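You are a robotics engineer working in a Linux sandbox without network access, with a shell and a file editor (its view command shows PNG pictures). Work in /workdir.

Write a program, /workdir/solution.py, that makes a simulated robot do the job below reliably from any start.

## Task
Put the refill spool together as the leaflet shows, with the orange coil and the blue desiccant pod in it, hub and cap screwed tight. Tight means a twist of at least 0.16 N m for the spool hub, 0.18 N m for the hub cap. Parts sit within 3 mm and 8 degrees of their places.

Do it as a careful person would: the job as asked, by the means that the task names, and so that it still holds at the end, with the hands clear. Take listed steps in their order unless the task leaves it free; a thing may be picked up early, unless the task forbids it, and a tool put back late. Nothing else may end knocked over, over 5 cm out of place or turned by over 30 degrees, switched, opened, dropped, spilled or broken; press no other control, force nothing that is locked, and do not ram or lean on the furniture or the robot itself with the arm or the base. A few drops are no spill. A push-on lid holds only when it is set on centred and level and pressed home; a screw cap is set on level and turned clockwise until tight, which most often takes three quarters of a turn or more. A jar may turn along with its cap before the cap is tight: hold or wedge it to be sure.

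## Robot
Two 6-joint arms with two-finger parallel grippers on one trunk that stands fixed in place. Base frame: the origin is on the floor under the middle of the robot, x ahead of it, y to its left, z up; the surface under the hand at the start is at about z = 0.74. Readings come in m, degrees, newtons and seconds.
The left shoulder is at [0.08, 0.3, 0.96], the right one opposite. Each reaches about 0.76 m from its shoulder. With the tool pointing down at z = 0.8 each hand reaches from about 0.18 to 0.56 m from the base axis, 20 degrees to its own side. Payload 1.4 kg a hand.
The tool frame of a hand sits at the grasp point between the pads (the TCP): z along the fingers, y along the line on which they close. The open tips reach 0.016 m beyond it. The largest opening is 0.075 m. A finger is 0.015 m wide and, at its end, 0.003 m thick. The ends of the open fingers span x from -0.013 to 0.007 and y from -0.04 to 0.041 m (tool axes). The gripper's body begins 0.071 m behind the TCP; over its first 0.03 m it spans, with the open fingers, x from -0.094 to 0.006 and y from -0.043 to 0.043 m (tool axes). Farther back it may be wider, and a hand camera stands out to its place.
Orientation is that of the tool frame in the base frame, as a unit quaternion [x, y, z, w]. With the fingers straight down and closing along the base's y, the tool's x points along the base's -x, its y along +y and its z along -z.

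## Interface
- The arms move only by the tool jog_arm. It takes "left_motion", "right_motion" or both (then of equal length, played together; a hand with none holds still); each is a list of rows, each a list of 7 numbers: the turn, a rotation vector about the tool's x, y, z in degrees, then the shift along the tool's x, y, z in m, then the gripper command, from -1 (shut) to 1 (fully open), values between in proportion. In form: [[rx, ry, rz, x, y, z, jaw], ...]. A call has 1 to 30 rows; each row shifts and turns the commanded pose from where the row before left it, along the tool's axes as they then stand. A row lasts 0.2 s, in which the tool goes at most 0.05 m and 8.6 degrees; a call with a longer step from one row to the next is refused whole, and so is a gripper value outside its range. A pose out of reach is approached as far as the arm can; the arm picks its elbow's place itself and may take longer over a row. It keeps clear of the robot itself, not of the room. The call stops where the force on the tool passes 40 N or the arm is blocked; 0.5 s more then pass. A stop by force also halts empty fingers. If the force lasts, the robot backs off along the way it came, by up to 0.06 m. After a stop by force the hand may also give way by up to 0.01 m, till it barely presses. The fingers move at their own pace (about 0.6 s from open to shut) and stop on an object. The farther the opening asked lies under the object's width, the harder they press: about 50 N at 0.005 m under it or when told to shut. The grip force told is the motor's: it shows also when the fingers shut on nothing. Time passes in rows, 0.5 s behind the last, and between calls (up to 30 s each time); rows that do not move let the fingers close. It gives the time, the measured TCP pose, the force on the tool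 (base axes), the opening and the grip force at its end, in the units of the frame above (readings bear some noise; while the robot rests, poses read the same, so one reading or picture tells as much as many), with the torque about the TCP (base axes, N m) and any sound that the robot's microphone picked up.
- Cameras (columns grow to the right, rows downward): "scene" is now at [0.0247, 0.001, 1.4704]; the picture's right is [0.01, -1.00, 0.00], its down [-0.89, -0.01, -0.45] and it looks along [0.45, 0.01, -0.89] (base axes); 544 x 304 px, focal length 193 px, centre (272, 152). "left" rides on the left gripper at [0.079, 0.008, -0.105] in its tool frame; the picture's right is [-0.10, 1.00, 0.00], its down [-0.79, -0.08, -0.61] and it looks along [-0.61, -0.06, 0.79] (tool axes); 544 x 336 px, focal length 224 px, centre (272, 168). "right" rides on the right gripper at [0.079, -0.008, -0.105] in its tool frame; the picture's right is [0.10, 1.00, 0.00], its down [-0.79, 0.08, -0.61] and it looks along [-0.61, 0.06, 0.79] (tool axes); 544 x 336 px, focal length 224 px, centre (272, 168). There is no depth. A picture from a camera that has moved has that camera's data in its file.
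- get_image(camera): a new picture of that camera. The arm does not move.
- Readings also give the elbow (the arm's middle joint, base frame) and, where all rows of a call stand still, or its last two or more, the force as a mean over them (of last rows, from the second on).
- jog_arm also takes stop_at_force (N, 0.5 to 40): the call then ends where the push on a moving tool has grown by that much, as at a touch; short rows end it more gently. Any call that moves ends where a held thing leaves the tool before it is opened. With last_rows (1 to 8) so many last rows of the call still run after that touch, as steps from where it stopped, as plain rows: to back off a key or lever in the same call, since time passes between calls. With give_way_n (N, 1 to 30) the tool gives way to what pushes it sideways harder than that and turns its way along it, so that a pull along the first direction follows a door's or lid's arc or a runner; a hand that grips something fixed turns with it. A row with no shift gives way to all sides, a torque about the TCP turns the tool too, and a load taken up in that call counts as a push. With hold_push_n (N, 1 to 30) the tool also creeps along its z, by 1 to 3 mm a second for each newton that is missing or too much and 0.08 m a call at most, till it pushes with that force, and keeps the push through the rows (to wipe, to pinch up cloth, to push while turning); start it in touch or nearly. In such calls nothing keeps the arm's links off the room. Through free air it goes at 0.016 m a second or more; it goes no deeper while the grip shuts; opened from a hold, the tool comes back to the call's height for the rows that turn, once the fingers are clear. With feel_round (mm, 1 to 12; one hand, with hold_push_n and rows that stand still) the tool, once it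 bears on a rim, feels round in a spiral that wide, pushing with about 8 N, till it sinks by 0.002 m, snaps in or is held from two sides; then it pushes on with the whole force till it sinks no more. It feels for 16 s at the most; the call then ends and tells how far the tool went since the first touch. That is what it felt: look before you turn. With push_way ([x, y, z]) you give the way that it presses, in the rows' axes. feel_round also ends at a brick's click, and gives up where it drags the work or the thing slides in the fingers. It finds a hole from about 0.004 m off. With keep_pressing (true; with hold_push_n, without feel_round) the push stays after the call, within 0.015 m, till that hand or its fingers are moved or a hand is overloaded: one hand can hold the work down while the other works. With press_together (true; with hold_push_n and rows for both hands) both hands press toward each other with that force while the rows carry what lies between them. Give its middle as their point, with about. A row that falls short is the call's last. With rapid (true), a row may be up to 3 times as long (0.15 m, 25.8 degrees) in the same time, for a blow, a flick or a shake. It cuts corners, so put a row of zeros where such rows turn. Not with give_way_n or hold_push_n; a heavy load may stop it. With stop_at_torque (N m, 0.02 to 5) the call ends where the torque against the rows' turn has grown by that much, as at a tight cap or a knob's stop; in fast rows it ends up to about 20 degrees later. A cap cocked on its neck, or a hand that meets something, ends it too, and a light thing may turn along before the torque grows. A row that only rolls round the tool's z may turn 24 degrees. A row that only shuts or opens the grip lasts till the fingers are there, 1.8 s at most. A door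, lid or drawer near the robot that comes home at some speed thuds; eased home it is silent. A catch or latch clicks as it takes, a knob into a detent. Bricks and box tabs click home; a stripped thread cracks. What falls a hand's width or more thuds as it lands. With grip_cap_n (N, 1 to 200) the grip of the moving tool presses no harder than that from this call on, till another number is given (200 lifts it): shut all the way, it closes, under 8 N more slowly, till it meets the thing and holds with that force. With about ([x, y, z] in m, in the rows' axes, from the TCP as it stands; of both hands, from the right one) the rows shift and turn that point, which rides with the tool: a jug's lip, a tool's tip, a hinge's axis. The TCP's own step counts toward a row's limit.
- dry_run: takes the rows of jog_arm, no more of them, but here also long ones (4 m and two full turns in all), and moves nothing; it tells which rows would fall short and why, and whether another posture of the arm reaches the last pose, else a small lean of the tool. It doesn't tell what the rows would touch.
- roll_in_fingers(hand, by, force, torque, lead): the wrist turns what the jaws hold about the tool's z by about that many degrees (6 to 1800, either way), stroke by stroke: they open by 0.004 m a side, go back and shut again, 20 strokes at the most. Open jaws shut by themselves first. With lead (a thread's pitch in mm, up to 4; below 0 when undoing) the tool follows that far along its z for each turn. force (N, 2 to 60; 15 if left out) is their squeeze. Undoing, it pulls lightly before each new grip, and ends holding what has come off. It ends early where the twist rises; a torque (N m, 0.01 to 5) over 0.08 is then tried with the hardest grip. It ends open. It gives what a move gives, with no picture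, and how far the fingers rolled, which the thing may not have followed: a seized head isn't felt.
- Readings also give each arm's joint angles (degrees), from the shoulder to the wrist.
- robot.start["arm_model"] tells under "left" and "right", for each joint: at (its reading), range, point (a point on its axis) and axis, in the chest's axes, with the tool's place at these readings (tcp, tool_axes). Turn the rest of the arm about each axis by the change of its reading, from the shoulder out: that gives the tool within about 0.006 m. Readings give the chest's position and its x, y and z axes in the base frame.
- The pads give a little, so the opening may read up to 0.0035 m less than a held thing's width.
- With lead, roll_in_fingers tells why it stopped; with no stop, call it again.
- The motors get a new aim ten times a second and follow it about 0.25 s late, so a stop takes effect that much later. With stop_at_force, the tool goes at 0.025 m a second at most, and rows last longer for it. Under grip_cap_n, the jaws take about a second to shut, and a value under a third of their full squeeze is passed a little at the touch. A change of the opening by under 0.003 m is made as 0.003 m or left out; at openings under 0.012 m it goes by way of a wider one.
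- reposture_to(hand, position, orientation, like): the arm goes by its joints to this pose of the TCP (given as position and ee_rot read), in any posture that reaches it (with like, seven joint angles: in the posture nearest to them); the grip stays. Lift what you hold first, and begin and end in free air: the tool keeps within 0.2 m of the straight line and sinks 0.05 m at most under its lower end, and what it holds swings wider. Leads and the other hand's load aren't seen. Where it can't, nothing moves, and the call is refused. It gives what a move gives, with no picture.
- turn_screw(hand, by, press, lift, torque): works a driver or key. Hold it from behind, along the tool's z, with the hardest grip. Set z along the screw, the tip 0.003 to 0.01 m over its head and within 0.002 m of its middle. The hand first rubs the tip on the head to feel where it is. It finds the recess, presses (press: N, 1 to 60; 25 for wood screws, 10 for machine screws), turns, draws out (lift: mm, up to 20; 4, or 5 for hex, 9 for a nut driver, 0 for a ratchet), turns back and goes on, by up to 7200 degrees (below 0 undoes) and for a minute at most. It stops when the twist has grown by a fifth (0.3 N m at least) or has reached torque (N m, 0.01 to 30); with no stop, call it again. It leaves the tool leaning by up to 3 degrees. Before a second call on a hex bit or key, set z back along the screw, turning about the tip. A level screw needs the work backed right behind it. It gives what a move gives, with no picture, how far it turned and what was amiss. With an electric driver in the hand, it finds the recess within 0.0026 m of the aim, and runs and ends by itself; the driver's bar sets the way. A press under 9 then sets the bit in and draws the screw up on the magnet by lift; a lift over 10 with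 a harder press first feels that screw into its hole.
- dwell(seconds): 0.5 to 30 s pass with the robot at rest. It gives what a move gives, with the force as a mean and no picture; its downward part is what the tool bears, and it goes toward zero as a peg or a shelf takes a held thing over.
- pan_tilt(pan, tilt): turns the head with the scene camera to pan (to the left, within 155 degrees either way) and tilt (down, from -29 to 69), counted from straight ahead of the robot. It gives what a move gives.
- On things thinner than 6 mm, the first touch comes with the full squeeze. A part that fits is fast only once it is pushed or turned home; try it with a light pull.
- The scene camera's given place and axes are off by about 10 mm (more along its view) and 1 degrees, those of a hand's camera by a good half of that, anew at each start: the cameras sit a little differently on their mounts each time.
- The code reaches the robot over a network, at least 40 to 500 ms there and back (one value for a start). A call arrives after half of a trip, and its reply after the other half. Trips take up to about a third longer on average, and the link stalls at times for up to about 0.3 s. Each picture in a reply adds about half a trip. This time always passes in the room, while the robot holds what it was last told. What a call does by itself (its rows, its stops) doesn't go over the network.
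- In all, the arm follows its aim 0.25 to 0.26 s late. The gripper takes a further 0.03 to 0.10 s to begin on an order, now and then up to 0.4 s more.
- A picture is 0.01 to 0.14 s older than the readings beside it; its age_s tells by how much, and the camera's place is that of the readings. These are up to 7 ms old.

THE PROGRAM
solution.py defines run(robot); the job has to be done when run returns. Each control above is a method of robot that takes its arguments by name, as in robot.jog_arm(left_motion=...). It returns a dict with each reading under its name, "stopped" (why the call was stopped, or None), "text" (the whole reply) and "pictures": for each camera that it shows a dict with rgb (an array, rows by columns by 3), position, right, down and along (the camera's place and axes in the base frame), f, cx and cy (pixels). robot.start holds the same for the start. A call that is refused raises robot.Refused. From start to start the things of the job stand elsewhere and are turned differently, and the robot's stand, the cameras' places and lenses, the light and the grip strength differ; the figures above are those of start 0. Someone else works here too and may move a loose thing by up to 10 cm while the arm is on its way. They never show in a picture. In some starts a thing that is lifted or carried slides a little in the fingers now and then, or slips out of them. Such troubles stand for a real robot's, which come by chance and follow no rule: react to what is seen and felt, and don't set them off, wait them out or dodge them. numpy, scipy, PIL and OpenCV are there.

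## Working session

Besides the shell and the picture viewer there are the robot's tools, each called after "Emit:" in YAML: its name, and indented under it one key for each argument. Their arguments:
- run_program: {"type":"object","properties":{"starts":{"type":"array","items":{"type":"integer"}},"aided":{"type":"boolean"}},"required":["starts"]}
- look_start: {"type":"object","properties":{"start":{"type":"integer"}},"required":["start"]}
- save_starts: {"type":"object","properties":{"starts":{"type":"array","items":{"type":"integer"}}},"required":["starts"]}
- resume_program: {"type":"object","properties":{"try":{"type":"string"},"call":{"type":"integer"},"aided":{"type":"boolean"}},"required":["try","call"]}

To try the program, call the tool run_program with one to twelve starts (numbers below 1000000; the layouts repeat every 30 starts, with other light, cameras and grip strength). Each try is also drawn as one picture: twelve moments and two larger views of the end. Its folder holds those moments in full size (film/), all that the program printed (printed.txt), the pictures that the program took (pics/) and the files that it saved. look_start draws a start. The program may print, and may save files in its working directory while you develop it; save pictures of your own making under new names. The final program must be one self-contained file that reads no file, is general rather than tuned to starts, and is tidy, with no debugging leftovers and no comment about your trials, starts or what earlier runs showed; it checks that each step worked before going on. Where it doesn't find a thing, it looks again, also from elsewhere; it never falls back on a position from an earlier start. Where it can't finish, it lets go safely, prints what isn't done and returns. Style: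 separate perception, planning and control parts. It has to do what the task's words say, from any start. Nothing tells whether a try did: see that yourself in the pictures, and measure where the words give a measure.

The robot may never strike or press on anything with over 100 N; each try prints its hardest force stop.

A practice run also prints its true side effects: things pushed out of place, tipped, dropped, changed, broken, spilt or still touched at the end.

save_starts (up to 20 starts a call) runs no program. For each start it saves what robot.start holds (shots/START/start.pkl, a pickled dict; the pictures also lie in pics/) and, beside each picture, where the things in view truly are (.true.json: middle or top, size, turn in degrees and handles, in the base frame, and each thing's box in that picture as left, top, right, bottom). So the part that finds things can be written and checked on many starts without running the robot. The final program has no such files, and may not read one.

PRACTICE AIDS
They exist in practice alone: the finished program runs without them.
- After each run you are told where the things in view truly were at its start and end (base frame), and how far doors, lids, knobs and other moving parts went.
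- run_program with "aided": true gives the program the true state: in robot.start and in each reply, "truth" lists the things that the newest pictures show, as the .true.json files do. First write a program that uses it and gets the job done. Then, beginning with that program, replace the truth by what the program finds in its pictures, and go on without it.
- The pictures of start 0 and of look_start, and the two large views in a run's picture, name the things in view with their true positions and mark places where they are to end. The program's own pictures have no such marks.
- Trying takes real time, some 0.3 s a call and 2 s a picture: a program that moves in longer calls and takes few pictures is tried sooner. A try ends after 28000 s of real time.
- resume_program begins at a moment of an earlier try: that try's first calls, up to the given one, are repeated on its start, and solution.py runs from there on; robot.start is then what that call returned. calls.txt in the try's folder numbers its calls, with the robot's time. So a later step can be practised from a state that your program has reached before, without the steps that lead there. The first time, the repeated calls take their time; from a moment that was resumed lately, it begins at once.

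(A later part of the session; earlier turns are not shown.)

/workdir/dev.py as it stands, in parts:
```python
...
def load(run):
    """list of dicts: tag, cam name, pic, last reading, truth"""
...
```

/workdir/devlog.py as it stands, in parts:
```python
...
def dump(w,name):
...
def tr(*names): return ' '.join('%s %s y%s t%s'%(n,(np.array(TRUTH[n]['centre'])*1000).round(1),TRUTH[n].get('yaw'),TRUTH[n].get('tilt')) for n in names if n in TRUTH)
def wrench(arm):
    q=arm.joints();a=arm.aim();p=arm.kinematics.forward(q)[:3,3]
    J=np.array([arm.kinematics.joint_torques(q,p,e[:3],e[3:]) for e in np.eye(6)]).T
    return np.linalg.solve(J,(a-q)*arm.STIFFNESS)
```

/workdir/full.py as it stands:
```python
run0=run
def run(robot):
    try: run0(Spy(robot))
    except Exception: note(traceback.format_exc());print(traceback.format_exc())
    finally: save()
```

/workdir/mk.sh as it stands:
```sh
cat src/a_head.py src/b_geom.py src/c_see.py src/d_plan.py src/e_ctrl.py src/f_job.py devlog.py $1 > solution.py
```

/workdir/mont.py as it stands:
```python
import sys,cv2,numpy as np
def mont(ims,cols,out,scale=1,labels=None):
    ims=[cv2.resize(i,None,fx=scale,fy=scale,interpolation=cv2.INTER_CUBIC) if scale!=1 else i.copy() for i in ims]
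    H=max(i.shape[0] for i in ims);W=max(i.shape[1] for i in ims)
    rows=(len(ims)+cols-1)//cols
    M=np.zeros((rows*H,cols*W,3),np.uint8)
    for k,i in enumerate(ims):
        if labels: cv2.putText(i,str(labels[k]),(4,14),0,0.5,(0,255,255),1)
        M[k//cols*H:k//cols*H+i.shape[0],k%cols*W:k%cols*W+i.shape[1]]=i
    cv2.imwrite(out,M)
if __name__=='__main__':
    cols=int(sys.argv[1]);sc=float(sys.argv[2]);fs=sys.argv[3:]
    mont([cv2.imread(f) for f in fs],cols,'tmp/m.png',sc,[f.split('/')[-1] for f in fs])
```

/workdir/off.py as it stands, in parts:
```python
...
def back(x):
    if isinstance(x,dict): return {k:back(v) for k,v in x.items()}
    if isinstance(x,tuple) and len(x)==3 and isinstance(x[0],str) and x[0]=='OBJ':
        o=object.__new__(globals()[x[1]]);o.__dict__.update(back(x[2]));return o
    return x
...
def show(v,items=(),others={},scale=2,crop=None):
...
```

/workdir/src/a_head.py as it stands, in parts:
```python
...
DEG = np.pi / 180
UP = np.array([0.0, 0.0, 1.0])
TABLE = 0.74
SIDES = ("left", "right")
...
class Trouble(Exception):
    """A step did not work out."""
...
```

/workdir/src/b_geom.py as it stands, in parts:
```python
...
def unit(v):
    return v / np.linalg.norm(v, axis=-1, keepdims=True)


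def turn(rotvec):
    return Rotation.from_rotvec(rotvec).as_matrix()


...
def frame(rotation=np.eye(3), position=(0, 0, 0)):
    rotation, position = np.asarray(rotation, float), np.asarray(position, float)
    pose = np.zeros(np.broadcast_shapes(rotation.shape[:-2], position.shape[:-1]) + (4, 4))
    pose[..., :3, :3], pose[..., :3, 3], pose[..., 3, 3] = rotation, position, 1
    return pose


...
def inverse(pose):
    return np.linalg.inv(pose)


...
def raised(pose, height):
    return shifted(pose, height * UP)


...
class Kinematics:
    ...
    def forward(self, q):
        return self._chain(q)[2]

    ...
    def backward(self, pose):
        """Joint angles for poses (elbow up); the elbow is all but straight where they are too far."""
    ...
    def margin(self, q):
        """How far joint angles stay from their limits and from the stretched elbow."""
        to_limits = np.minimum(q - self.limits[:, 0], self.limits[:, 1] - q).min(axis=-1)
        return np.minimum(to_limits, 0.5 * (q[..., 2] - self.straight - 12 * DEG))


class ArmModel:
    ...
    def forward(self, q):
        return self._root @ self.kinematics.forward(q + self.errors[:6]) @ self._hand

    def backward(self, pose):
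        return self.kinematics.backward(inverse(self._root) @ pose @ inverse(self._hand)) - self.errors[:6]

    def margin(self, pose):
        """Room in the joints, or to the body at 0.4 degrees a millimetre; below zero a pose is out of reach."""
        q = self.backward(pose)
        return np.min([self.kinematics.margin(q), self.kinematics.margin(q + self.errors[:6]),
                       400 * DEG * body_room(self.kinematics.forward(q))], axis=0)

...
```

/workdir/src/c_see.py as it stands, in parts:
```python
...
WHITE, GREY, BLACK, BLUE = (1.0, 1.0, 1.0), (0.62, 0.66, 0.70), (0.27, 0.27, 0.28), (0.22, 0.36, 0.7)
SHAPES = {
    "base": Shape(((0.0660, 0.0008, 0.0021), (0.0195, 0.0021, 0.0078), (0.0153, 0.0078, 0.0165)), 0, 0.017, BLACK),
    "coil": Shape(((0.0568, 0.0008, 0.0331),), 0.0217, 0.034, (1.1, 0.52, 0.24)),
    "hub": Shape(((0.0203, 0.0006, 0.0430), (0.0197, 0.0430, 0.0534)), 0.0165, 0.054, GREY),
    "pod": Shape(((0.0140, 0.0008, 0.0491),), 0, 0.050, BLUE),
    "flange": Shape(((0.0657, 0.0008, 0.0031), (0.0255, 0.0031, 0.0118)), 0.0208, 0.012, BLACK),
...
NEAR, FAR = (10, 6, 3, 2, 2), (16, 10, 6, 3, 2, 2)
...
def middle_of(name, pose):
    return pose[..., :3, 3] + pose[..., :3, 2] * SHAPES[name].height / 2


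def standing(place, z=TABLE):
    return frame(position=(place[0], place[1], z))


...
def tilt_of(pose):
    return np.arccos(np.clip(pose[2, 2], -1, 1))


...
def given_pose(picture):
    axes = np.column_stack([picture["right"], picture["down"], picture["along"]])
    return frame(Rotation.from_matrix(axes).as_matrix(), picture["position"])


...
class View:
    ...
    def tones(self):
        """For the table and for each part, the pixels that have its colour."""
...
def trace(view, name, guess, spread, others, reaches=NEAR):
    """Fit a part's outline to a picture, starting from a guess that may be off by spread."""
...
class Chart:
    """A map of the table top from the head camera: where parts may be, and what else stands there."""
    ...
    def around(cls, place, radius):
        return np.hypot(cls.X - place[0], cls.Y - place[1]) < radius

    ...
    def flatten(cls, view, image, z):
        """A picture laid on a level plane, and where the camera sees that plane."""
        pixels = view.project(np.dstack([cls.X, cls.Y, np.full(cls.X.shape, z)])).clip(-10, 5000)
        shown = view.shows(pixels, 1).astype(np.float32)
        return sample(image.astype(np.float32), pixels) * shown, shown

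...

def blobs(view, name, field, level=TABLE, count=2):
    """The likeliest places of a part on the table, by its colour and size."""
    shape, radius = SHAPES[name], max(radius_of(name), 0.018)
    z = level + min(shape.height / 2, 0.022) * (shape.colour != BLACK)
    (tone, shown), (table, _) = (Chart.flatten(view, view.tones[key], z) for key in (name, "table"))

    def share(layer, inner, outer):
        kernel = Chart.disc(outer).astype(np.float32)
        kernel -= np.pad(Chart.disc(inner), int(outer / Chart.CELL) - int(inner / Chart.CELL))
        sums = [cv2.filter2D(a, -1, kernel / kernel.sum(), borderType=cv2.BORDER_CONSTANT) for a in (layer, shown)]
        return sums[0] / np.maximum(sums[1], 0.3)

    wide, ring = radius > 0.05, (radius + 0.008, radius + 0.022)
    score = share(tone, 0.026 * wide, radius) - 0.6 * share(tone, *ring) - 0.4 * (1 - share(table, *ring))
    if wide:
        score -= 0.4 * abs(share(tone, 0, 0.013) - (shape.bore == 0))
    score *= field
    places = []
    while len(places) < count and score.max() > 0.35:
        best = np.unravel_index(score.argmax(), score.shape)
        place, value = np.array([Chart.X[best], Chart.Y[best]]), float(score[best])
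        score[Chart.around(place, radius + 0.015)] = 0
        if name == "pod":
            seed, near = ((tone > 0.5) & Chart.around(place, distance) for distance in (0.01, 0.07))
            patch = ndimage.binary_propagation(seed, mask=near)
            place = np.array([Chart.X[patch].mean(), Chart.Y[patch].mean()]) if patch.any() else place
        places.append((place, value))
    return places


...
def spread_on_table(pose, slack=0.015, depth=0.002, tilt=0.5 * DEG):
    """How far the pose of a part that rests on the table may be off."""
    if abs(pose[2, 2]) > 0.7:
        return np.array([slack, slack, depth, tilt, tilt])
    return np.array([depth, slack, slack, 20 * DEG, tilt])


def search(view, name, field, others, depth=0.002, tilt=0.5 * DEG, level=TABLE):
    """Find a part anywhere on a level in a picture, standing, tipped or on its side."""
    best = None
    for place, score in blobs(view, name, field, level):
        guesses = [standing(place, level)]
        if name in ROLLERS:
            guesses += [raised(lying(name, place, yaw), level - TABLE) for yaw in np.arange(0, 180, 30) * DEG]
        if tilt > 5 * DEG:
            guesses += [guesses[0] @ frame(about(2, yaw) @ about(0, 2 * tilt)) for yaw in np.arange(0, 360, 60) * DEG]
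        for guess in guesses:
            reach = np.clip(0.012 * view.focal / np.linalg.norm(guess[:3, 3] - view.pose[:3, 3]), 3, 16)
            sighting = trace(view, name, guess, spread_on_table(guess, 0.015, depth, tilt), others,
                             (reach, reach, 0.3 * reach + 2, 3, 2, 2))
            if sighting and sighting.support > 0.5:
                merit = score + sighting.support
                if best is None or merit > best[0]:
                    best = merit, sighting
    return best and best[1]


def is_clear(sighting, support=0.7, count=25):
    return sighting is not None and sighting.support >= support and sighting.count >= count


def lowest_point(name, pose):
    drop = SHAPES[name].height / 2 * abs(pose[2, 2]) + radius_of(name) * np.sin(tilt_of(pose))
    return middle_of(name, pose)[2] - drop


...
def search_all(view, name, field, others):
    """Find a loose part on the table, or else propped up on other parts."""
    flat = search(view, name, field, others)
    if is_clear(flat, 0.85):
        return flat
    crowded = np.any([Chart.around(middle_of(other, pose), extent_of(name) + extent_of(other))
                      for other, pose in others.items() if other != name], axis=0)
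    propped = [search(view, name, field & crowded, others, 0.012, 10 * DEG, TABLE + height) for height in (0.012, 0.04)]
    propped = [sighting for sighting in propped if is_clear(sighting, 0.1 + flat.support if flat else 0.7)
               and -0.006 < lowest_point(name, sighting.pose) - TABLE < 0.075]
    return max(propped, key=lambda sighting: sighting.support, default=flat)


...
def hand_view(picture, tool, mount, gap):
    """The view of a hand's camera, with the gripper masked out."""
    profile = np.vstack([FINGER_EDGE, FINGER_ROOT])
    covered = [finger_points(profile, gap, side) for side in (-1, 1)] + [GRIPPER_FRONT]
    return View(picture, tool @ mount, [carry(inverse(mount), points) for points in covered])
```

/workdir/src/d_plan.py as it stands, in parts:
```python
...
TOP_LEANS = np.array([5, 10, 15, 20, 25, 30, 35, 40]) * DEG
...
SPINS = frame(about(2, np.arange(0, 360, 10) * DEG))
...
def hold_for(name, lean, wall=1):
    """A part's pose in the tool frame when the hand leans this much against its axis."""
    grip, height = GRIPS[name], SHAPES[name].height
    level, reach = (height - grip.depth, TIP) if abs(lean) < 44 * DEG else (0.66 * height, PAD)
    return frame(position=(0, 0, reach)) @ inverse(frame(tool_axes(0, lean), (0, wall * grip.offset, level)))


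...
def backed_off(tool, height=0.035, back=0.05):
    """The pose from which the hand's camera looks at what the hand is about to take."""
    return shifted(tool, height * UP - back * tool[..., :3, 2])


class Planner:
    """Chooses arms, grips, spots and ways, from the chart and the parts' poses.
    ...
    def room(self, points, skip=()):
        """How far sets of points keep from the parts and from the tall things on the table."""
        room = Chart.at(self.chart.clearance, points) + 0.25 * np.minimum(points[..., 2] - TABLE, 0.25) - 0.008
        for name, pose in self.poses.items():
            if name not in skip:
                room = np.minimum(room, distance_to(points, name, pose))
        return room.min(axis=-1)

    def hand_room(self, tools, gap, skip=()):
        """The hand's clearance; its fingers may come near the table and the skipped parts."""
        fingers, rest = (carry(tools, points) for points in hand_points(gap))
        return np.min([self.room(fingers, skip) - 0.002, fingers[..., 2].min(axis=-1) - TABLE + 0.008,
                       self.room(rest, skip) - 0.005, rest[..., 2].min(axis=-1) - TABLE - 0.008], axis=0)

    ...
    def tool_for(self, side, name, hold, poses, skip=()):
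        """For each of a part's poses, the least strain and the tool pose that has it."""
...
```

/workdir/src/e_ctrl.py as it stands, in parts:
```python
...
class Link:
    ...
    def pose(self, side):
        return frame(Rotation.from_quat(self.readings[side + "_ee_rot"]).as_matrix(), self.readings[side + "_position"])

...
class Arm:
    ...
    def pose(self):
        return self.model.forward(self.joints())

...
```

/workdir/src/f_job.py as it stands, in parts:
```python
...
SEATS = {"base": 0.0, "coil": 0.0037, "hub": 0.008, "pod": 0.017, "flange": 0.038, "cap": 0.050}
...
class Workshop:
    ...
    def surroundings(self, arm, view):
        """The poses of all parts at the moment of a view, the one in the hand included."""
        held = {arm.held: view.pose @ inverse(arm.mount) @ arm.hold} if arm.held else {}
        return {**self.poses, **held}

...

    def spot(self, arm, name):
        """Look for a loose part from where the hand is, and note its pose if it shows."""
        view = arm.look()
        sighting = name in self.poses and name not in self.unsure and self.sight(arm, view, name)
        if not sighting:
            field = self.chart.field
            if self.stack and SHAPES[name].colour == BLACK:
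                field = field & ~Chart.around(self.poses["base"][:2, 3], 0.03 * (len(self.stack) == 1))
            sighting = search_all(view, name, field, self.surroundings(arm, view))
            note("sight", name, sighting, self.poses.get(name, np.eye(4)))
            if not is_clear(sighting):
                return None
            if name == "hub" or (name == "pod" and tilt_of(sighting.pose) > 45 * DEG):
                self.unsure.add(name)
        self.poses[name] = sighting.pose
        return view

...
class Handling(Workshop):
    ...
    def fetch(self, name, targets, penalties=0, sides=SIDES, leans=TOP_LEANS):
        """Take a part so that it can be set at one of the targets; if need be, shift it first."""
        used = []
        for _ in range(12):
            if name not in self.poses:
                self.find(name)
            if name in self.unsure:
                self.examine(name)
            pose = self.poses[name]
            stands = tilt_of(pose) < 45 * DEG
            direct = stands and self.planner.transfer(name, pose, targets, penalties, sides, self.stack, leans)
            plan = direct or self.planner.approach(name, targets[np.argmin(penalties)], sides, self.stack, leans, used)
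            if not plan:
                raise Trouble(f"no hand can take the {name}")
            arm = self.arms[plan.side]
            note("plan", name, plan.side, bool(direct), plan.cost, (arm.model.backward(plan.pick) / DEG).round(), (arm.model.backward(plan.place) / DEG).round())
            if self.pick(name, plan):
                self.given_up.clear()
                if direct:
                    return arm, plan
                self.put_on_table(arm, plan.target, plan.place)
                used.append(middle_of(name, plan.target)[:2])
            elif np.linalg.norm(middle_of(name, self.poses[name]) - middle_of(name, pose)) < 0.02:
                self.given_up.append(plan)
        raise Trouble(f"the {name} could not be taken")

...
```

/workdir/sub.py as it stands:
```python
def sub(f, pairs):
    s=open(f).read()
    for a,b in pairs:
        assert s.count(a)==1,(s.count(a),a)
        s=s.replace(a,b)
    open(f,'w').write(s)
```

Emit:
run_program:
  starts: [110,101,122,133,144,155,166,177,188,199]

```text
start 110: the program ran to its end; ended at 994 s after 523 calls; force stops 0; side effects: none; picture: runs/046_start110/film.png
truly, at the start (base frame, m): spool base middle [0.458, 0.056, 0.748], turned -75.0 degrees; filament coil middle [0.349, 0.24, 0.757], turned 79.0 degrees; desiccant pod middle [0.296, -0.036, 0.765], turned -17.0 degrees; top flange middle [0.467, -0.158, 0.746], turned -142.0 degrees; spool hub middle [0.421, 0.356, 0.76], turned -61.0 degrees; hub cap middle [0.271, -0.177, 0.75], turned 80.0 degrees
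truly, at the end (base frame, m): spool base middle [0.37, 0.082, 0.748], turned -115.0 degrees; filament coil middle [0.369, 0.082, 0.761], turned 28.0 degrees; desiccant pod middle [0.371, 0.082, 0.782], turned 14.0 degrees; top flange middle [0.369, 0.081, 0.784], turned -115.0 degrees; spool hub middle [0.37, 0.082, 0.775], turned 64.0 degrees; hub cap middle [0.37, 0.082, 0.8], turned 21.0 degrees
The spool is put together; tightened the hub with 0.44 N m and the cap with 0.38 N m.

start 101: the program ran to its end; ended at 1074 s after 541 calls; force stops 0; side effects: none; picture: runs/046_start101/film.png
truly, at the start (base frame, m): spool base middle [0.529, 0.038, 0.748], turned -157.0 degrees; filament coil middle [0.622, 0.221, 0.757], turned 80.0 degrees; desiccant pod middle [0.408, 0.013, 0.765], turned 174.0 degrees; top flange middle [0.554, -0.246, 0.746], turned -103.0 degrees; spool hub middle [0.401, 0.219, 0.76], turned 152.0 degrees; hub cap middle [0.519, -0.11, 0.75], turned 104.0 degrees
truly, at the end (base frame, m): spool base middle [0.498, 0.128, 0.748], turned 170.0 degrees; filament coil middle [0.498, 0.128, 0.761], turned -5.0 degrees; top flange middle [0.498, 0.128, 0.784], turned -63.0 degrees; hub cap middle [0.498, 0.128, 0.8], turned 116.0 degrees
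The spool is put together; tightened the hub with 0.47 N m and the cap with 0.36 N m.

start 122: the program ran to its end; ended at 927 s after 475 calls; force stops 0; side effects: none; picture: runs/046_start122/film.png
truly, at the start (base frame, m): spool base middle [0.361, -0.034, 0.748], turned 4.0 degrees; filament coil middle [0.511, 0.081, 0.757], turned -94.0 degrees; desiccant pod middle [0.413, -0.339, 0.765], turned -167.0 degrees; top flange middle [0.494, -0.21, 0.746], turned -93.0 degrees; spool hub middle [0.421, 0.352, 0.76], turned 110.0 degrees; hub cap middle [0.323, -0.176, 0.75], turned -67.0 degrees
truly, at the end (base frame, m): spool base middle [0.349, -0.014, 0.748], turned -38.0 degrees; top flange middle [0.349, -0.014, 0.784], turned -65.0 degrees; hub cap middle [0.349, -0.014, 0.8], turned -65.0 degrees
The spool is put together; tightened the hub with 0.45 N m and the cap with 0.33 N m.

start 133: the program ran to its end; ended at 970 s after 503 calls; force stops 0; side effects: none; picture: runs/046_start133/film.png
truly, at the start (base frame, m): spool base middle [0.513, -0.211, 0.748], turned -66.0 degrees; filament coil middle [0.511, 0.032, 0.757], turned -92.0 degrees; desiccant pod middle [0.377, -0.401, 0.765], turned -166.0 degrees; top flange middle [0.549, -0.403, 0.746], turned -89.0 degrees; spool hub middle [0.392, -0.026, 0.76], turned -124.0 degrees; hub cap middle [0.374, -0.142, 0.75], turned 65.0 degrees
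truly, at the end (base frame, m): spool base middle [0.373, 0.08, 0.748], turned -31.0 degrees; filament coil middle [0.373, 0.08, 0.761], turned -97.0 degrees; desiccant pod middle [0.373, 0.081, 0.782], turned -103.0 degrees; top flange middle [0.373, 0.08, 0.784], turned -16.0 degrees; spool hub middle [0.373, 0.08, 0.775], turned -66.0 degrees; hub cap middle [0.373, 0.08, 0.8], turned 69.0 degrees
Trying again: the right arm was stopped in row 17 (right hand): the held thing left the tool; the commanded pose is now the measured one.
The spool is put together; tightened the hub with 0.56 N m and the cap with 0.34 N m.

start 144: the program ran to its end; ended at 1069 s after 571 calls; force stops 0; side effects: none; picture: runs/046_start144/film.png
truly, at the start (base frame, m): spool base middle [0.558, 0.106, 0.748], turned 135.0 degrees; filament coil middle [0.615, 0.382, 0.757], turned -68.0 degrees; desiccant pod middle [0.535, -0.055, 0.765], turned 27.0 degrees; top flange middle [0.532, -0.185, 0.746], turned 172.0 degrees; spool hub middle [0.404, 0.208, 0.76], turned -15.0 degrees; hub cap middle [0.399, -0.199, 0.75], turned 152.0 degrees
truly, at the end (base frame, m): spool base middle [0.464, 0.04, 0.748], turned 119.0 degrees; filament coil middle [0.465, 0.04, 0.761], turned -112.0 degrees; desiccant pod middle [0.464, 0.04, 0.782], turned 33.0 degrees; top flange middle [0.464, 0.04, 0.784], turned -160.0 degrees; spool hub middle [0.464, 0.04, 0.775], turned 153.0 degrees; hub cap middle [0.464, 0.04, 0.8], turned 153.0 degrees
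The spool is put together; tightened the hub with 0.38 N m and the cap with 0.44 N m.

start 155: the program ran to its end; ended at 896 s after 439 calls; force stops 0; side effects: none; picture: runs/046_start155/film.png
truly, at the start (base frame, m): spool base middle [0.446, -0.135, 0.748], turned 64.0 degrees; filament coil middle [0.343, 0.08, 0.757], turned 110.0 degrees; desiccant pod middle [0.567, -0.157, 0.765], turned 95.0 degrees; top flange middle [0.48, -0.324, 0.746], turned -2.0 degrees; spool hub middle [0.522, 0.196, 0.76], turned 147.0 degrees; hub cap middle [0.295, -0.258, 0.75], turned -75.0 degrees
truly, at the end (base frame, m): spool base middle [0.367, -0.084, 0.748], turned 72.0 degrees; filament coil middle [0.367, -0.084, 0.761], turned 88.0 degrees; desiccant pod middle [0.365, -0.084, 0.782], turned 106.0 degrees; top flange middle [0.469, -0.133, 0.766], turned 59.0 degrees; spool hub middle [0.367, -0.084, 0.775], turned -132.0 degrees; hub cap middle [0.295, -0.258, 0.75], turned -75.0 degrees
Trying again: the right arm was stopped in row 9 (right hand): the held thing left the tool; the commanded pose is now the measured one.
Trying again: the right arm was stopped in row 6 (right hand): the held thing left the tool; the commanded pose is now the measured one.
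Trying again: the right arm was stopped in row 7 (right hand): the held thing left the tool; the commanded pose is now the measured one.
Trying again: no hand can take the flange.
Trying again: no hand can take the flange.
Trying again: no hand can take the flange.
Trying again: no hand can take the flange.
Not fitted: flange, cap; no hand can take the flange.

start 166: the program ran to its end; ended at 990 s after 573 calls; force stops 0; side effects: none; picture: runs/046_start166/film.png
truly, at the start (base frame, m): spool base middle [0.362, 0.164, 0.748], turned -128.0 degrees; filament coil middle [0.566, 0.245, 0.757], turned -48.0 degrees; desiccant pod middle [0.385, 0.029, 0.765], turned -74.0 degrees; top flange middle [0.488, -0.304, 0.746], turned -52.0 degrees; spool hub middle [0.449, 0.42, 0.76], turned -27.0 degrees; hub cap middle [0.533, 0.085, 0.75], turned 136.0 degrees
truly, at the end (base frame, m): spool base middle [0.348, 0.162, 0.748], turned -171.0 degrees; filament coil middle [0.348, 0.162, 0.761], turned -112.0 degrees; top flange middle [0.348, 0.162, 0.784], turned 3.0 degrees; hub cap middle [0.348, 0.162, 0.8], turned 101.0 degrees
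The spool is put together; tightened the hub with 0.49 N m and the cap with 0.43 N m.

start 177: the program ran to its end; ended at 1026 s after 512 calls; force stops 0; side effects: none; picture: runs/046_start177/film.png
truly, at the start (base frame, m): spool base middle [0.526, -0.034, 0.748], turned -2.0 degrees; filament coil middle [0.382, 0.328, 0.757], turned -141.0 degrees; desiccant pod middle [0.384, -0.12, 0.765], turned -19.0 degrees; top flange middle [0.436, -0.274, 0.746], turned -39.0 degrees; spool hub middle [0.397, 0.182, 0.76], turned 91.0 degrees; hub cap middle [0.314, 0.008, 0.75], turned -50.0 degrees; spool leaflet middle [0.713, 0.038, 0.873], turned -90.0 degrees
truly, at the end (base frame, m): spool base middle [0.427, 0.046, 0.748], turned -51.0 degrees; filament coil middle [0.427, 0.046, 0.761], turned 140.0 degrees; top flange middle [0.427, 0.046, 0.784], turned -2.0 degrees; hub cap middle [0.427, 0.046, 0.8], turned -49.0 degrees
The spool is put together; tightened the hub with 0.46 N m and the cap with 0.38 N m.

start 188: the program ran to its end; ended at 998 s after 525 calls; force stops 0; side effects: none; picture: runs/046_start188/film.png
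truly, at the start (base frame, m): spool base middle [0.31, -0.01, 0.748], turned 97.0 degrees; filament coil middle [0.493, 0.02, 0.757], turned -31.0 degrees; desiccant pod middle [0.375, -0.15, 0.765], turned 54.0 degrees; top flange middle [0.528, -0.233, 0.746], turned 77.0 degrees; spool hub middle [0.368, 0.231, 0.76], turned -74.0 degrees; hub cap middle [0.338, -0.226, 0.75], turned 55.0 degrees
truly, at the end (base frame, m): spool base middle [0.362, -0.057, 0.748], turned 67.0 degrees; filament coil middle [0.363, -0.057, 0.761], turned -72.0 degrees; top flange middle [0.362, -0.057, 0.784], turned 102.0 degrees; spool hub middle [0.362, -0.057, 0.775], turned -71.0 degrees; hub cap middle [0.362, -0.057, 0.8], turned 26.0 degrees
The spool is put together; tightened the hub with 0.43 N m and the cap with 0.36 N m.

start 199: the program ran to its end; ended at 1119 s after 543 calls; force stops 0; side effects: none; picture: runs/046_start199/film.png
truly, at the start (base frame, m): spool base middle [0.508, -0.076, 0.748], turned 3.0 degrees; filament coil middle [0.472, 0.25, 0.757], turned 30.0 degrees; desiccant pod middle [0.344, -0.15, 0.765], turned -90.0 degrees; top flange middle [0.468, -0.261, 0.746], turned -110.0 degrees; spool hub middle [0.285, 0.094, 0.76], turned -14.0 degrees; hub cap middle [0.375, 0.055, 0.75], turned -51.0 degrees; spool leaflet middle [0.727, -0.076, 0.873], turned -87.0 degrees
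truly, at the end (base frame, m): spool base middle [0.468, -0.042, 0.748], turned 4.0 degrees; filament coil middle [0.468, -0.043, 0.761], turned -19.0 degrees; desiccant pod middle [0.468, -0.043, 0.782], turned -76.0 degrees; top flange middle [0.468, -0.042, 0.784], turned -83.0 degrees; spool hub middle [0.468, -0.042, 0.775], turned -48.0 degrees; hub cap middle [0.468, -0.042, 0.8], turned -88.0 degrees
The spool is put together; tightened the hub with 0.52 N m and the cap with 0.40 N m.
```

View /workdir/runs/046_start155/film.png

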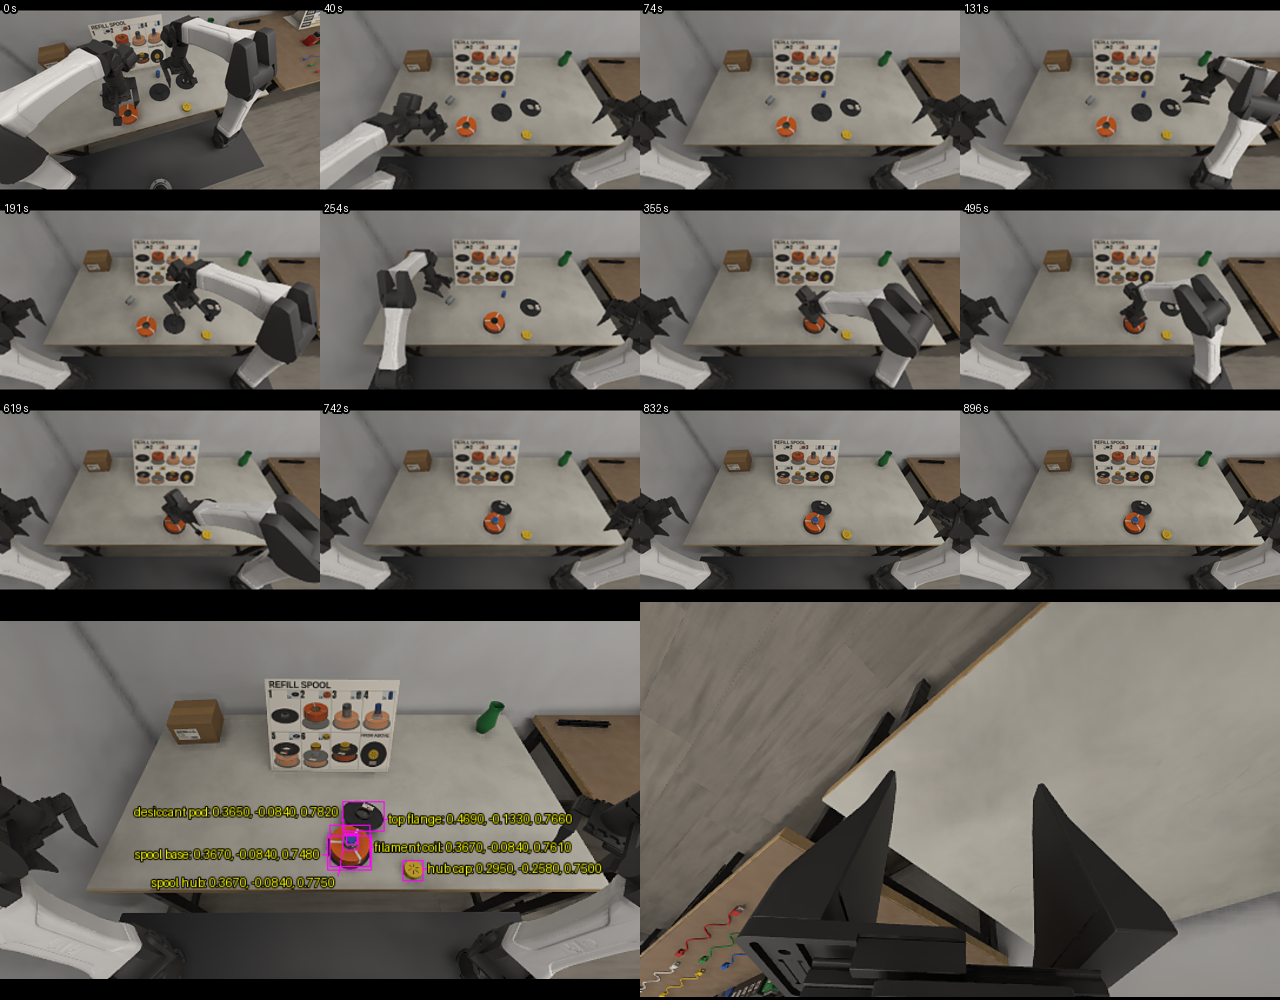

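```bash
cd /workdir && ls runs/046_start155 runs/046_start155/film; ls runs/046_start155/pics | grep png | tail -32 | tr '\n' ' '; grep -n -i "left the tool" runs/046_start155/calls.txt | cut -c1-200; sed -n 330,400p runs/046_start155/calls.txt | cut -c1-150
```

```text
runs/046_start155:
calls.txt
film
film.png
pics
printed.txt
solution.py

runs/046_start155/film:
00_0s.png
01_40s.png
02_74s.png
03_131s.png
04_191s.png
05_254s.png
06_355s.png
07_495s.png
08_619s.png
09_742s.png
10_832s.png
11_896s.png
370_right.png 382_right.png 385_scene.png 388_right.png 390_right.png 394_right.png 397_right.png 409_right.png 412_right.png 415_right.png 418_right.png 421_scene.png 425_right.png 428_right.png 431_right.png 434_right.png 437_scene.png 441_right.png 444_right.png 447_right.png 450_right.png 453_scene.png 457_right.png 460_right.png 463_right.png 466_right.png 469_scene.png 473_right.png 476_right.png 479_right.png 482_right.png 485_scene.png 330 681.5 s dwell
331 684.5 s jog_arm
332 685.4 s reposture_to
333 690.2 s jog_arm
334 691.2 s reposture_to
335 695.8 s jog_arm
336 696.0 s get_image
337 697.2 s reposture_to
338 701.8 s jog_arm
339 702.1 s get_image
340 703.4 s reposture_to
341 708.0 s jog_arm
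342 708.3 s get_image
343 711.8 s jog_arm
344 712.1 s get_image
345 714.9 s jog_arm
346 716.9 s jog_arm
347 719.2 s jog_arm
348 719.5 s get_image
349 720.6 s reposture_to
350 724.8 s jog_arm
351 725.1 s get_image
352 726.3 s reposture_to
353 729.3 s jog_arm
354 730.2 s reposture_to
355 731.2 s reposture_to
356 733.0 s dwell
357 736.0 s jog_arm
358 736.9 s reposture_to
359 742.3 s jog_arm
360 743.3 s reposture_to
361 748.5 s jog_arm
362 748.7 s get_image
363 749.9 s reposture_to
364 753.7 s jog_arm
365 754.0 s get_image
366 755.1 s reposture_to
367 759.5 s jog_arm
368 759.8 s get_image
369 761.0 s reposture_to
370 763.8 s jog_arm
371 764.1 s get_image
372 765.2 s reposture_to
373 770.4 s jog_arm
374 770.6 s get_image
375 773.1 s dwell
376 774.1 s reposture_to
377 779.3 s jog_arm
378 779.6 s get_image
379 780.8 s reposture_to
380 784.4 s jog_arm
381 784.6 s get_image
382 785.8 s reposture_to
383 790.2 s jog_arm
384 790.5 s get_image
385 791.6 s reposture_to
386 794.4 s jog_arm
387 794.7 s get_image
388 795.8 s reposture_to
389 801.0 s jog_arm
390 801.3 s get_image
391 803.7 s dwell
392 804.7 s reposture_to
393 809.9 s jog_arm
394 810.1 s get_image
395 811.3 s reposture_to
396 814.9 s jog_arm
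397 815.2 s get_image
398 816.3 s reposture_to
399 820.7 s jog_arm
400 821.0 s get_image
```

```bash
cd /workdir && sed -i 's/^def wrench(arm):/def _wrench(arm):/' devlog.py && python3 - <<'E'
from sub import sub
sub('src/f_job.py',[
('''            if not plan:
                raise Trouble(f"no hand''','''            if not plan:
                dump(self, "stuck")
                raise Trouble(f"no hand'''),
])
E
sh mk.sh full.py; python3 mont.py 3 0.9 runs/046_start155/pics/{394,397,409,412,415,418}_right.png
```

```text
(no output)
```

View /workdir/tmp/m.png

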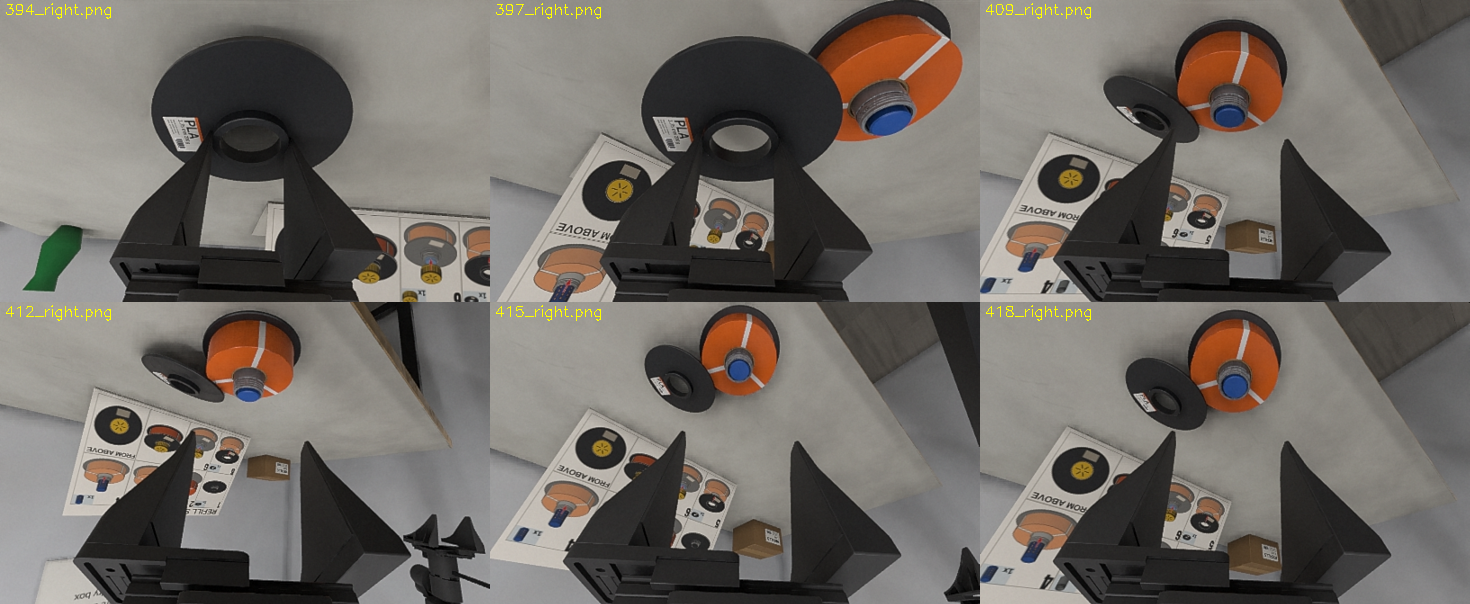

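Emit:
run_program:
  starts: [155]
  aided: true

```text
start 155: the program ran to its end; ended at 1011 s after 505 calls; force stops 0; side effects: none; picture: runs/047_start155/film.png
truly, at the start (base frame, m): spool base middle [0.446, -0.135, 0.748], turned 64.0 degrees; filament coil middle [0.343, 0.08, 0.757], turned 110.0 degrees; desiccant pod middle [0.567, -0.157, 0.765], turned 95.0 degrees; top flange middle [0.48, -0.324, 0.746], turned -2.0 degrees; spool hub middle [0.522, 0.196, 0.76], turned 147.0 degrees; hub cap middle [0.295, -0.258, 0.75], turned -75.0 degrees
truly, at the end (base frame, m): spool base middle [0.373, -0.084, 0.748], turned 61.0 degrees; filament coil middle [0.372, -0.084, 0.761], turned 78.0 degrees; desiccant pod middle [0.374, -0.083, 0.782], turned 111.0 degrees; top flange middle [0.372, -0.084, 0.784], turned 34.0 degrees; spool hub middle [0.373, -0.084, 0.775], turned -157.0 degrees; hub cap middle [0.373, -0.084, 0.8], turned -130.0 degrees
Trying again: the right arm was stopped in row 7 (right hand): the held thing left the tool; the commanded pose is now the measured one.
The spool is put together; tightened the hub with 0.45 N m and the cap with 0.47 N m.
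```

```bash
cd /workdir && cat runs/046_start155/pics/418_right.json | head -c 700; echo; cat > t38.py <<'E'
from off import *
import json
from PIL import Image
w=back(pickle.load(open('runs/047_start155/pod.pkl','rb')));a=w['arms']['right'];poses=dict(w['poses']);stack=['base','coil','hub','pod']
def view(n):
    j=json.load(open('runs/046_start155/pics/%d_right.json'%n));j['rgb']=np.array(Image.open('runs/046_start155/pics/%d_right.png'%n).convert('RGB'))
    q=a['kinematics'].backward(given_pose(j)@inverse(a['given_mount']));return hand_view(j,a['model'].forward(q),a['mount'],.075)
v=view(415);g=trace(v,'coil',poses['coil'],spread_on_table(poses['coil']),{k:poses[k] for k in stack},FAR);print(g.support,g.pose[:3,3],poses['coil'][:3,3])
for k in stack: poses[k]=standing(g.pose[:2,3],TABLE+SEATS[k])
ims=[]
for n in (415,418,434,450):
    v=view(n);g=search_all(v,'flange',w['chart'].field,poses)
    print(n,g and (g.support,g.count,middle_of('flange',g.pose)*1000,g.pose[:3,2],tilt_of(g.pose)/DEG))
    if g: ims.append(show(v,[('flange',g.pose)],poses,2,200));last=g
cv2.imwrite('tmp/m.png',np.hstack(ims))
poses['flange']=last.pose
P=Planner({s:x['model'] for s,x in w['arms'].items()},w['chart'],poses);goal=standing(poses['base'][:2,3],TABLE+.038)
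for side in SIDES:
    for lean in TOP_LEANS:
        h=hold_for('flange',lean);tools=last.pose@SPINS@inverse(h);m=P.models[side]
        mar=np.min([m.margin(t) for t in (tools,raised(tools,.08),backed_off(tools))],axis=0);room=P.hand_room(tools,.069,('flange',))
        print(side,round(lean/DEG),P.tool_for(side,'flange',h,last.pose[None])[0],P.tool_for(side,'flange',h,goal[None],stack)[0],'best margin %.0f room there %.3f'%(mar.max()/DEG,room[mar.argmax()]))
pickle.dump({k:v for k,v in poses.items()},open('tmp/stuck.pkl','wb'))
E
python3 t38.py
```

```text
{"position": [0.2671, -0.1637, 1.0346], "right": [-0.6355, 0.7709, -0.0425], "down": [0.4768, 0.4352, 0.7637], "along": [0.6073, 0.4651, -0.6442], "f": 224.4, "cx": 272.0, "cy": 168.0, "age_s": 0.08}
0.8646616541353384 [ 0.36 -0.08  0.75] [ 0.37 -0.07  0.74]
415 None
418 None
434 None
450 NoneTraceback (most recent call last):
  File "/workdir/t38.py", line 15, in <module>
    cv2.imwrite('tmp/m.png',np.hstack(ims))
                            ~~~~~~~~~^^^^^
    return _nx.concatenate(arrs, 1, dtype=dtype, casting=casting)
           ~~~~~~~~~~~~~~~^^^^^^^^^^^^^^^^^^^^^^^^^^^^^^^^^^^^^^^
ValueError: need at least one array to concatenate
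```

View /workdir/tmp/m.png

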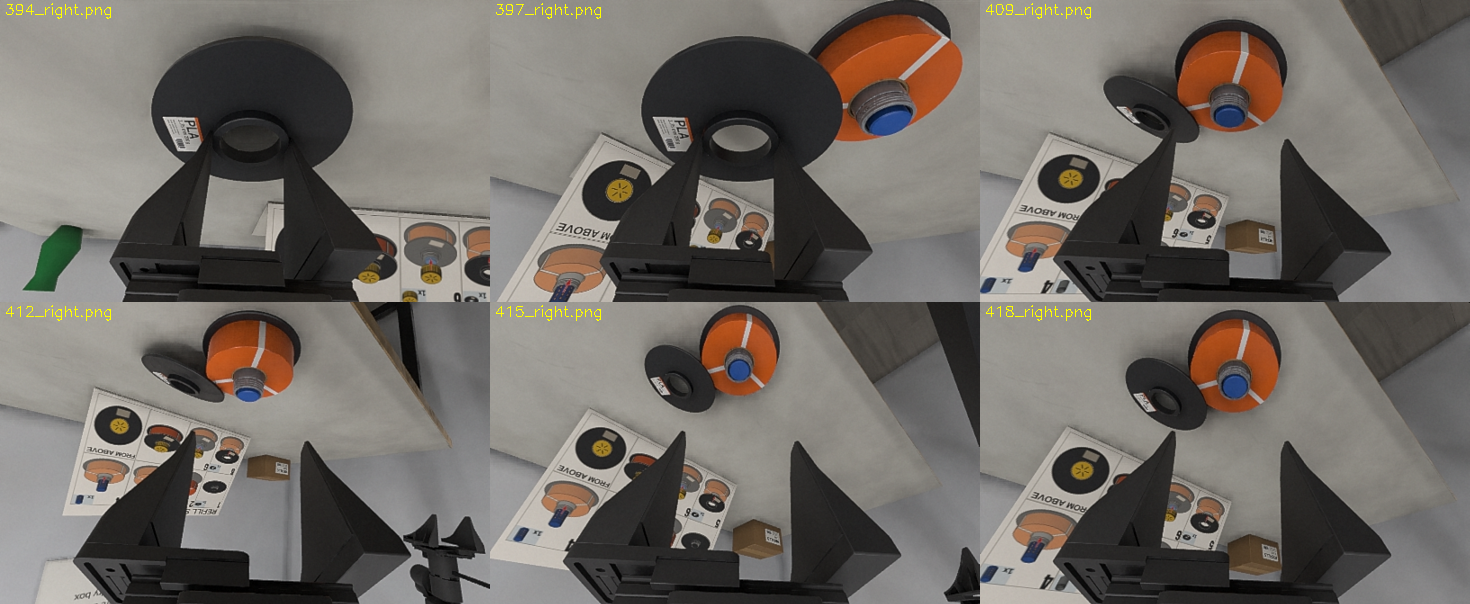

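```bash
cd /workdir && python3 - <<'E'
s=open('t38.py').read();open('t38h.py','w').write(s[:s.index('ims=[]')])
E
cat > t39.py <<'E'
exec(open('t38h.py').read())
ax=unit(np.array([.469-.367,-.133+.084,0]));true=frame(turn(np.cross(UP,ax)*18*DEG),(.469,-.133,.766));true=true@frame(position=(0,0,-.006))
ims=[]
for n in (409,415,418,434):
    v=view(n);print(n,[(h,[(p.round(3),round(s,2)) for p,s in blobs(v,'flange',w['chart'].field,TABLE+h,3)]) for h in (0,.012,.025,.04)])
    g=trace(v,'flange',true,spread_on_table(true,.015,.012,10*DEG),poses,FAR);print('   from truth',g and (g.support,g.count,middle_of('flange',g.pose)*1000,tilt_of(g.pose)/DEG))
    ims.append(show(v,[('flange',g.pose)],poses,2,200))
    b=standing(poses['base'][:2,3]+(.01,-.005));g=trace(v,'flange',b,spread_on_table(b,.004,.0015,.3*DEG),poses);print('   on base',g and (g.support,g.count))
v=view(418);t=Chart.flatten(v,v.tones['flange'],TABLE+.012)[0];t2=Chart.flatten(v,v.tones['table'],TABLE+.012)[0]
m=cv2.resize((np.dstack([t,t2*.5,t*0])*255).astype(np.uint8)[40:140,95:195],(400,400),interpolation=0)
cv2.imwrite('tmp/m.png',np.hstack(ims[1:]+[m]))
E
python3 t39.py
```

```text
0.8646616541353384 [ 0.36 -0.08  0.75] [ 0.37 -0.07  0.74]
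409 [(0, []), (0.012, []), (0.025, []), (0.04, [])]
   from truth (0.5769230769230769, 90, array([ 466.23, -126.49,  766.1 ]), np.float64(17.76756431243141))
   on base (0.9555555555555556, 43)
415 [(0, []), (0.012, []), (0.025, []), (0.04, [])]
   from truth (0.6881720430107527, 128, array([ 465.58, -126.91,  765.67]), np.float64(17.962477505925268))
   on base (0.9659090909090909, 85)
418 [(0, []), (0.012, []), (0.025, []), (0.04, [])]
   from truth (0.6536312849162011, 117, array([ 466.34, -128.41,  765.82]), np.float64(17.93948099477274))
   on base (0.9152542372881356, 54)
434 [(0, []), (0.012, []), (0.025, []), (0.04, [])]
   from truth (0.6285714285714286, 110, array([ 466.14, -127.52,  765.52]), np.float64(17.835087608032232))
   on base (0.9523809523809523, 80)
```

View /workdir/tmp/m.png

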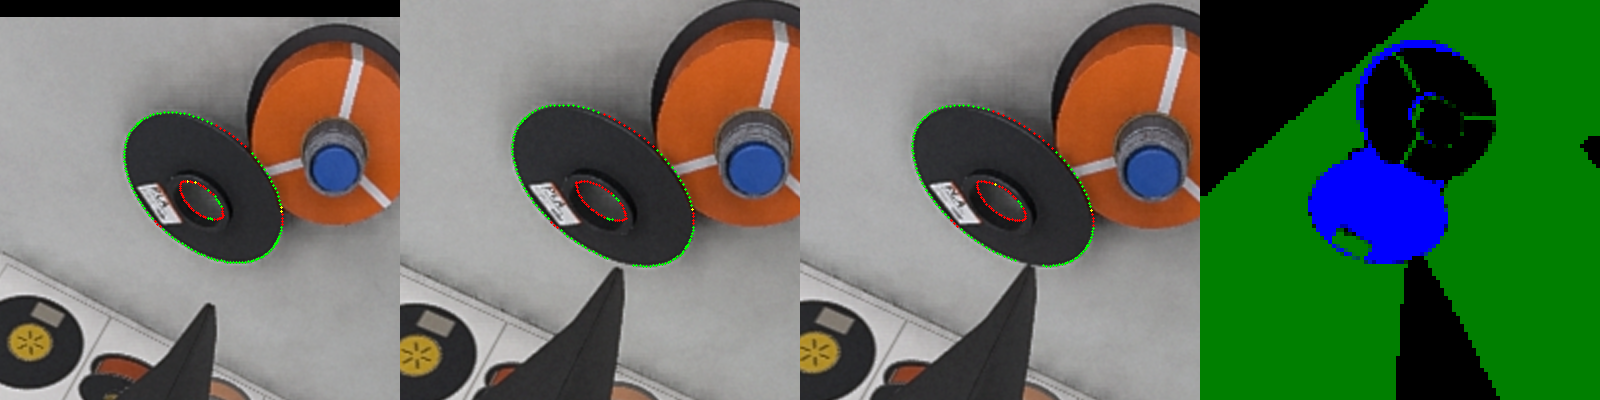

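```bash
cd /workdir && python3 - <<'E'
from sub import sub
sub('src/c_see.py',[
('''def blobs(view, name, field, level=TABLE, count=2):
    """The likeliest places of a part on the table, by its colour and size."""''',
'''def blobs(view, name, field, level=TABLE, count=2, propped=False):
    """The likeliest places of a part on the table, by its colour and size.

    Of the wide parts, those with a bore show the table in it, unless they are propped up over their shadow.
    """'''),
('''    if wide:
        score -=''','''    if wide and not propped:
        score -='''),
('''    best = None
    for place, score in blobs(view, name, field, level):''','''    best, propped = None, tilt > 5 * DEG
    for place, score in blobs(view, name, field, level, propped=propped):'''),
('''        if tilt > 5 * DEG:
''','''        if propped:
'''),
('''def lowest_point(name, pose):''','''def is_sure(sighting):
    """Whether a sighting counts without a guess to back it: most of an outline, or much of a long one."""
    return is_clear(sighting) or is_clear(sighting, 0.55, 90)


def lowest_point(name, pose):'''),
('''    propped = [sighting for sighting in propped if is_clear(sighting, 0.1 + flat.support if flat else 0.7)
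''','''    propped = [sighting for sighting in propped if is_sure(sighting) and not (flat and flat.support > sighting.support - 0.1)
'''),
])
sub('src/f_job.py',[
('''        if not sighting:
            field = self.chart.field
            if self.stack and SHAPES[name].colour == BLACK:
                field = field & ~Chart.around(self.poses["base"][:2, 3], 0.03 * (len(self.stack) == 1))
''','''        if not sighting or self.is_the_base(sighting):
            field = self.chart.field
'''),
('''            if not is_clear(sighting):
                return None
''','''            if not is_sure(sighting) or self.is_the_base(sighting):
                return None
'''),
('''    def spot(self, arm, name):''','''    def is_the_base(self, sighting):
        """Whether what seems to be the flange is the rim of the base, which has the same size and colour."""
        return (sighting.name == "flange" and "base" in self.stack
                and all(abs(sighting.pose - self.poses["base"])[:3, 3] < (0.03, 0.03, 0.012)))

    def spot(self, arm, name):'''),
('''            field = self.chart.field
            sighting = search_all(view, name, field, self.surroundings(arm, view))
''','''            sighting = search_all(view, name, self.chart.field, self.surroundings(arm, view))
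'''),
])
sub('src/c_see.py',[
('''    propped = [sighting for sighting in propped if is_sure(sighting) and not (flat and flat.support > sighting.support - 0.1)
               and''','''    least = 0.1 + flat.support if flat else 0
    propped = [sighting for sighting in propped if is_sure(sighting) and sighting.support >= least
               and'''),
])
E
sed -i 's/(415,418,434,450)/(409,415,418,434)/' t38.py; python3 t38.py
```

```text
0.8646616541353384 [ 0.36 -0.08  0.75] [ 0.37 -0.07  0.74]
409 (0.6012658227848101, 95, array([ 466.36, -126.47,  765.9 ]), array([ 0.27, -0.13,  0.95]), np.float64(17.65716351974337))
415 (0.6935483870967742, 129, array([ 465.64, -126.91,  765.5 ]), array([ 0.28, -0.13,  0.95]), np.float64(17.904375077100653))
418 (0.6704545454545454, 118, array([ 466.36, -128.41,  765.8 ]), array([ 0.28, -0.13,  0.95]), np.float64(17.946145767589798))
434 (0.632183908045977, 110, array([ 466.15, -127.51,  765.53]), array([ 0.28, -0.13,  0.95]), np.float64(17.831765553725575))
left 5 [inf] [1.42] best margin -5 room there 0.029
left 10 [inf] [0.33] best margin -1 room there 0.029
left 15 [inf] [0.04] best margin -1 room there 0.023
left 20 [inf] [0.03] best margin -1 room there 0.022
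left 25 [inf] [0.03] best margin -1 room there 0.020
left 30 [inf] [0.03] best margin -1 room there 0.019
left 35 [inf] [0.03] best margin -1 room there 0.019
left 40 [inf] [0.03] best margin -1 room there 0.019
right 5 [inf] [0.02] best margin -2 room there 0.024
right 10 [0.19] [0.02] best margin 12 room there 0.025
right 15 [0.1] [0.02] best margin 19 room there 0.025
right 20 [0.11] [0.01] best margin 24 room there 0.024
right 25 [0.11] [0.01] best margin 29 room there 0.024
right 30 [0.11] [0.02] best margin 33 room there 0.023
right 35 [0.11] [0.02] best margin 36 room there 0.023
right 40 [0.1] [0.14] best margin 40 room there 0.023
```

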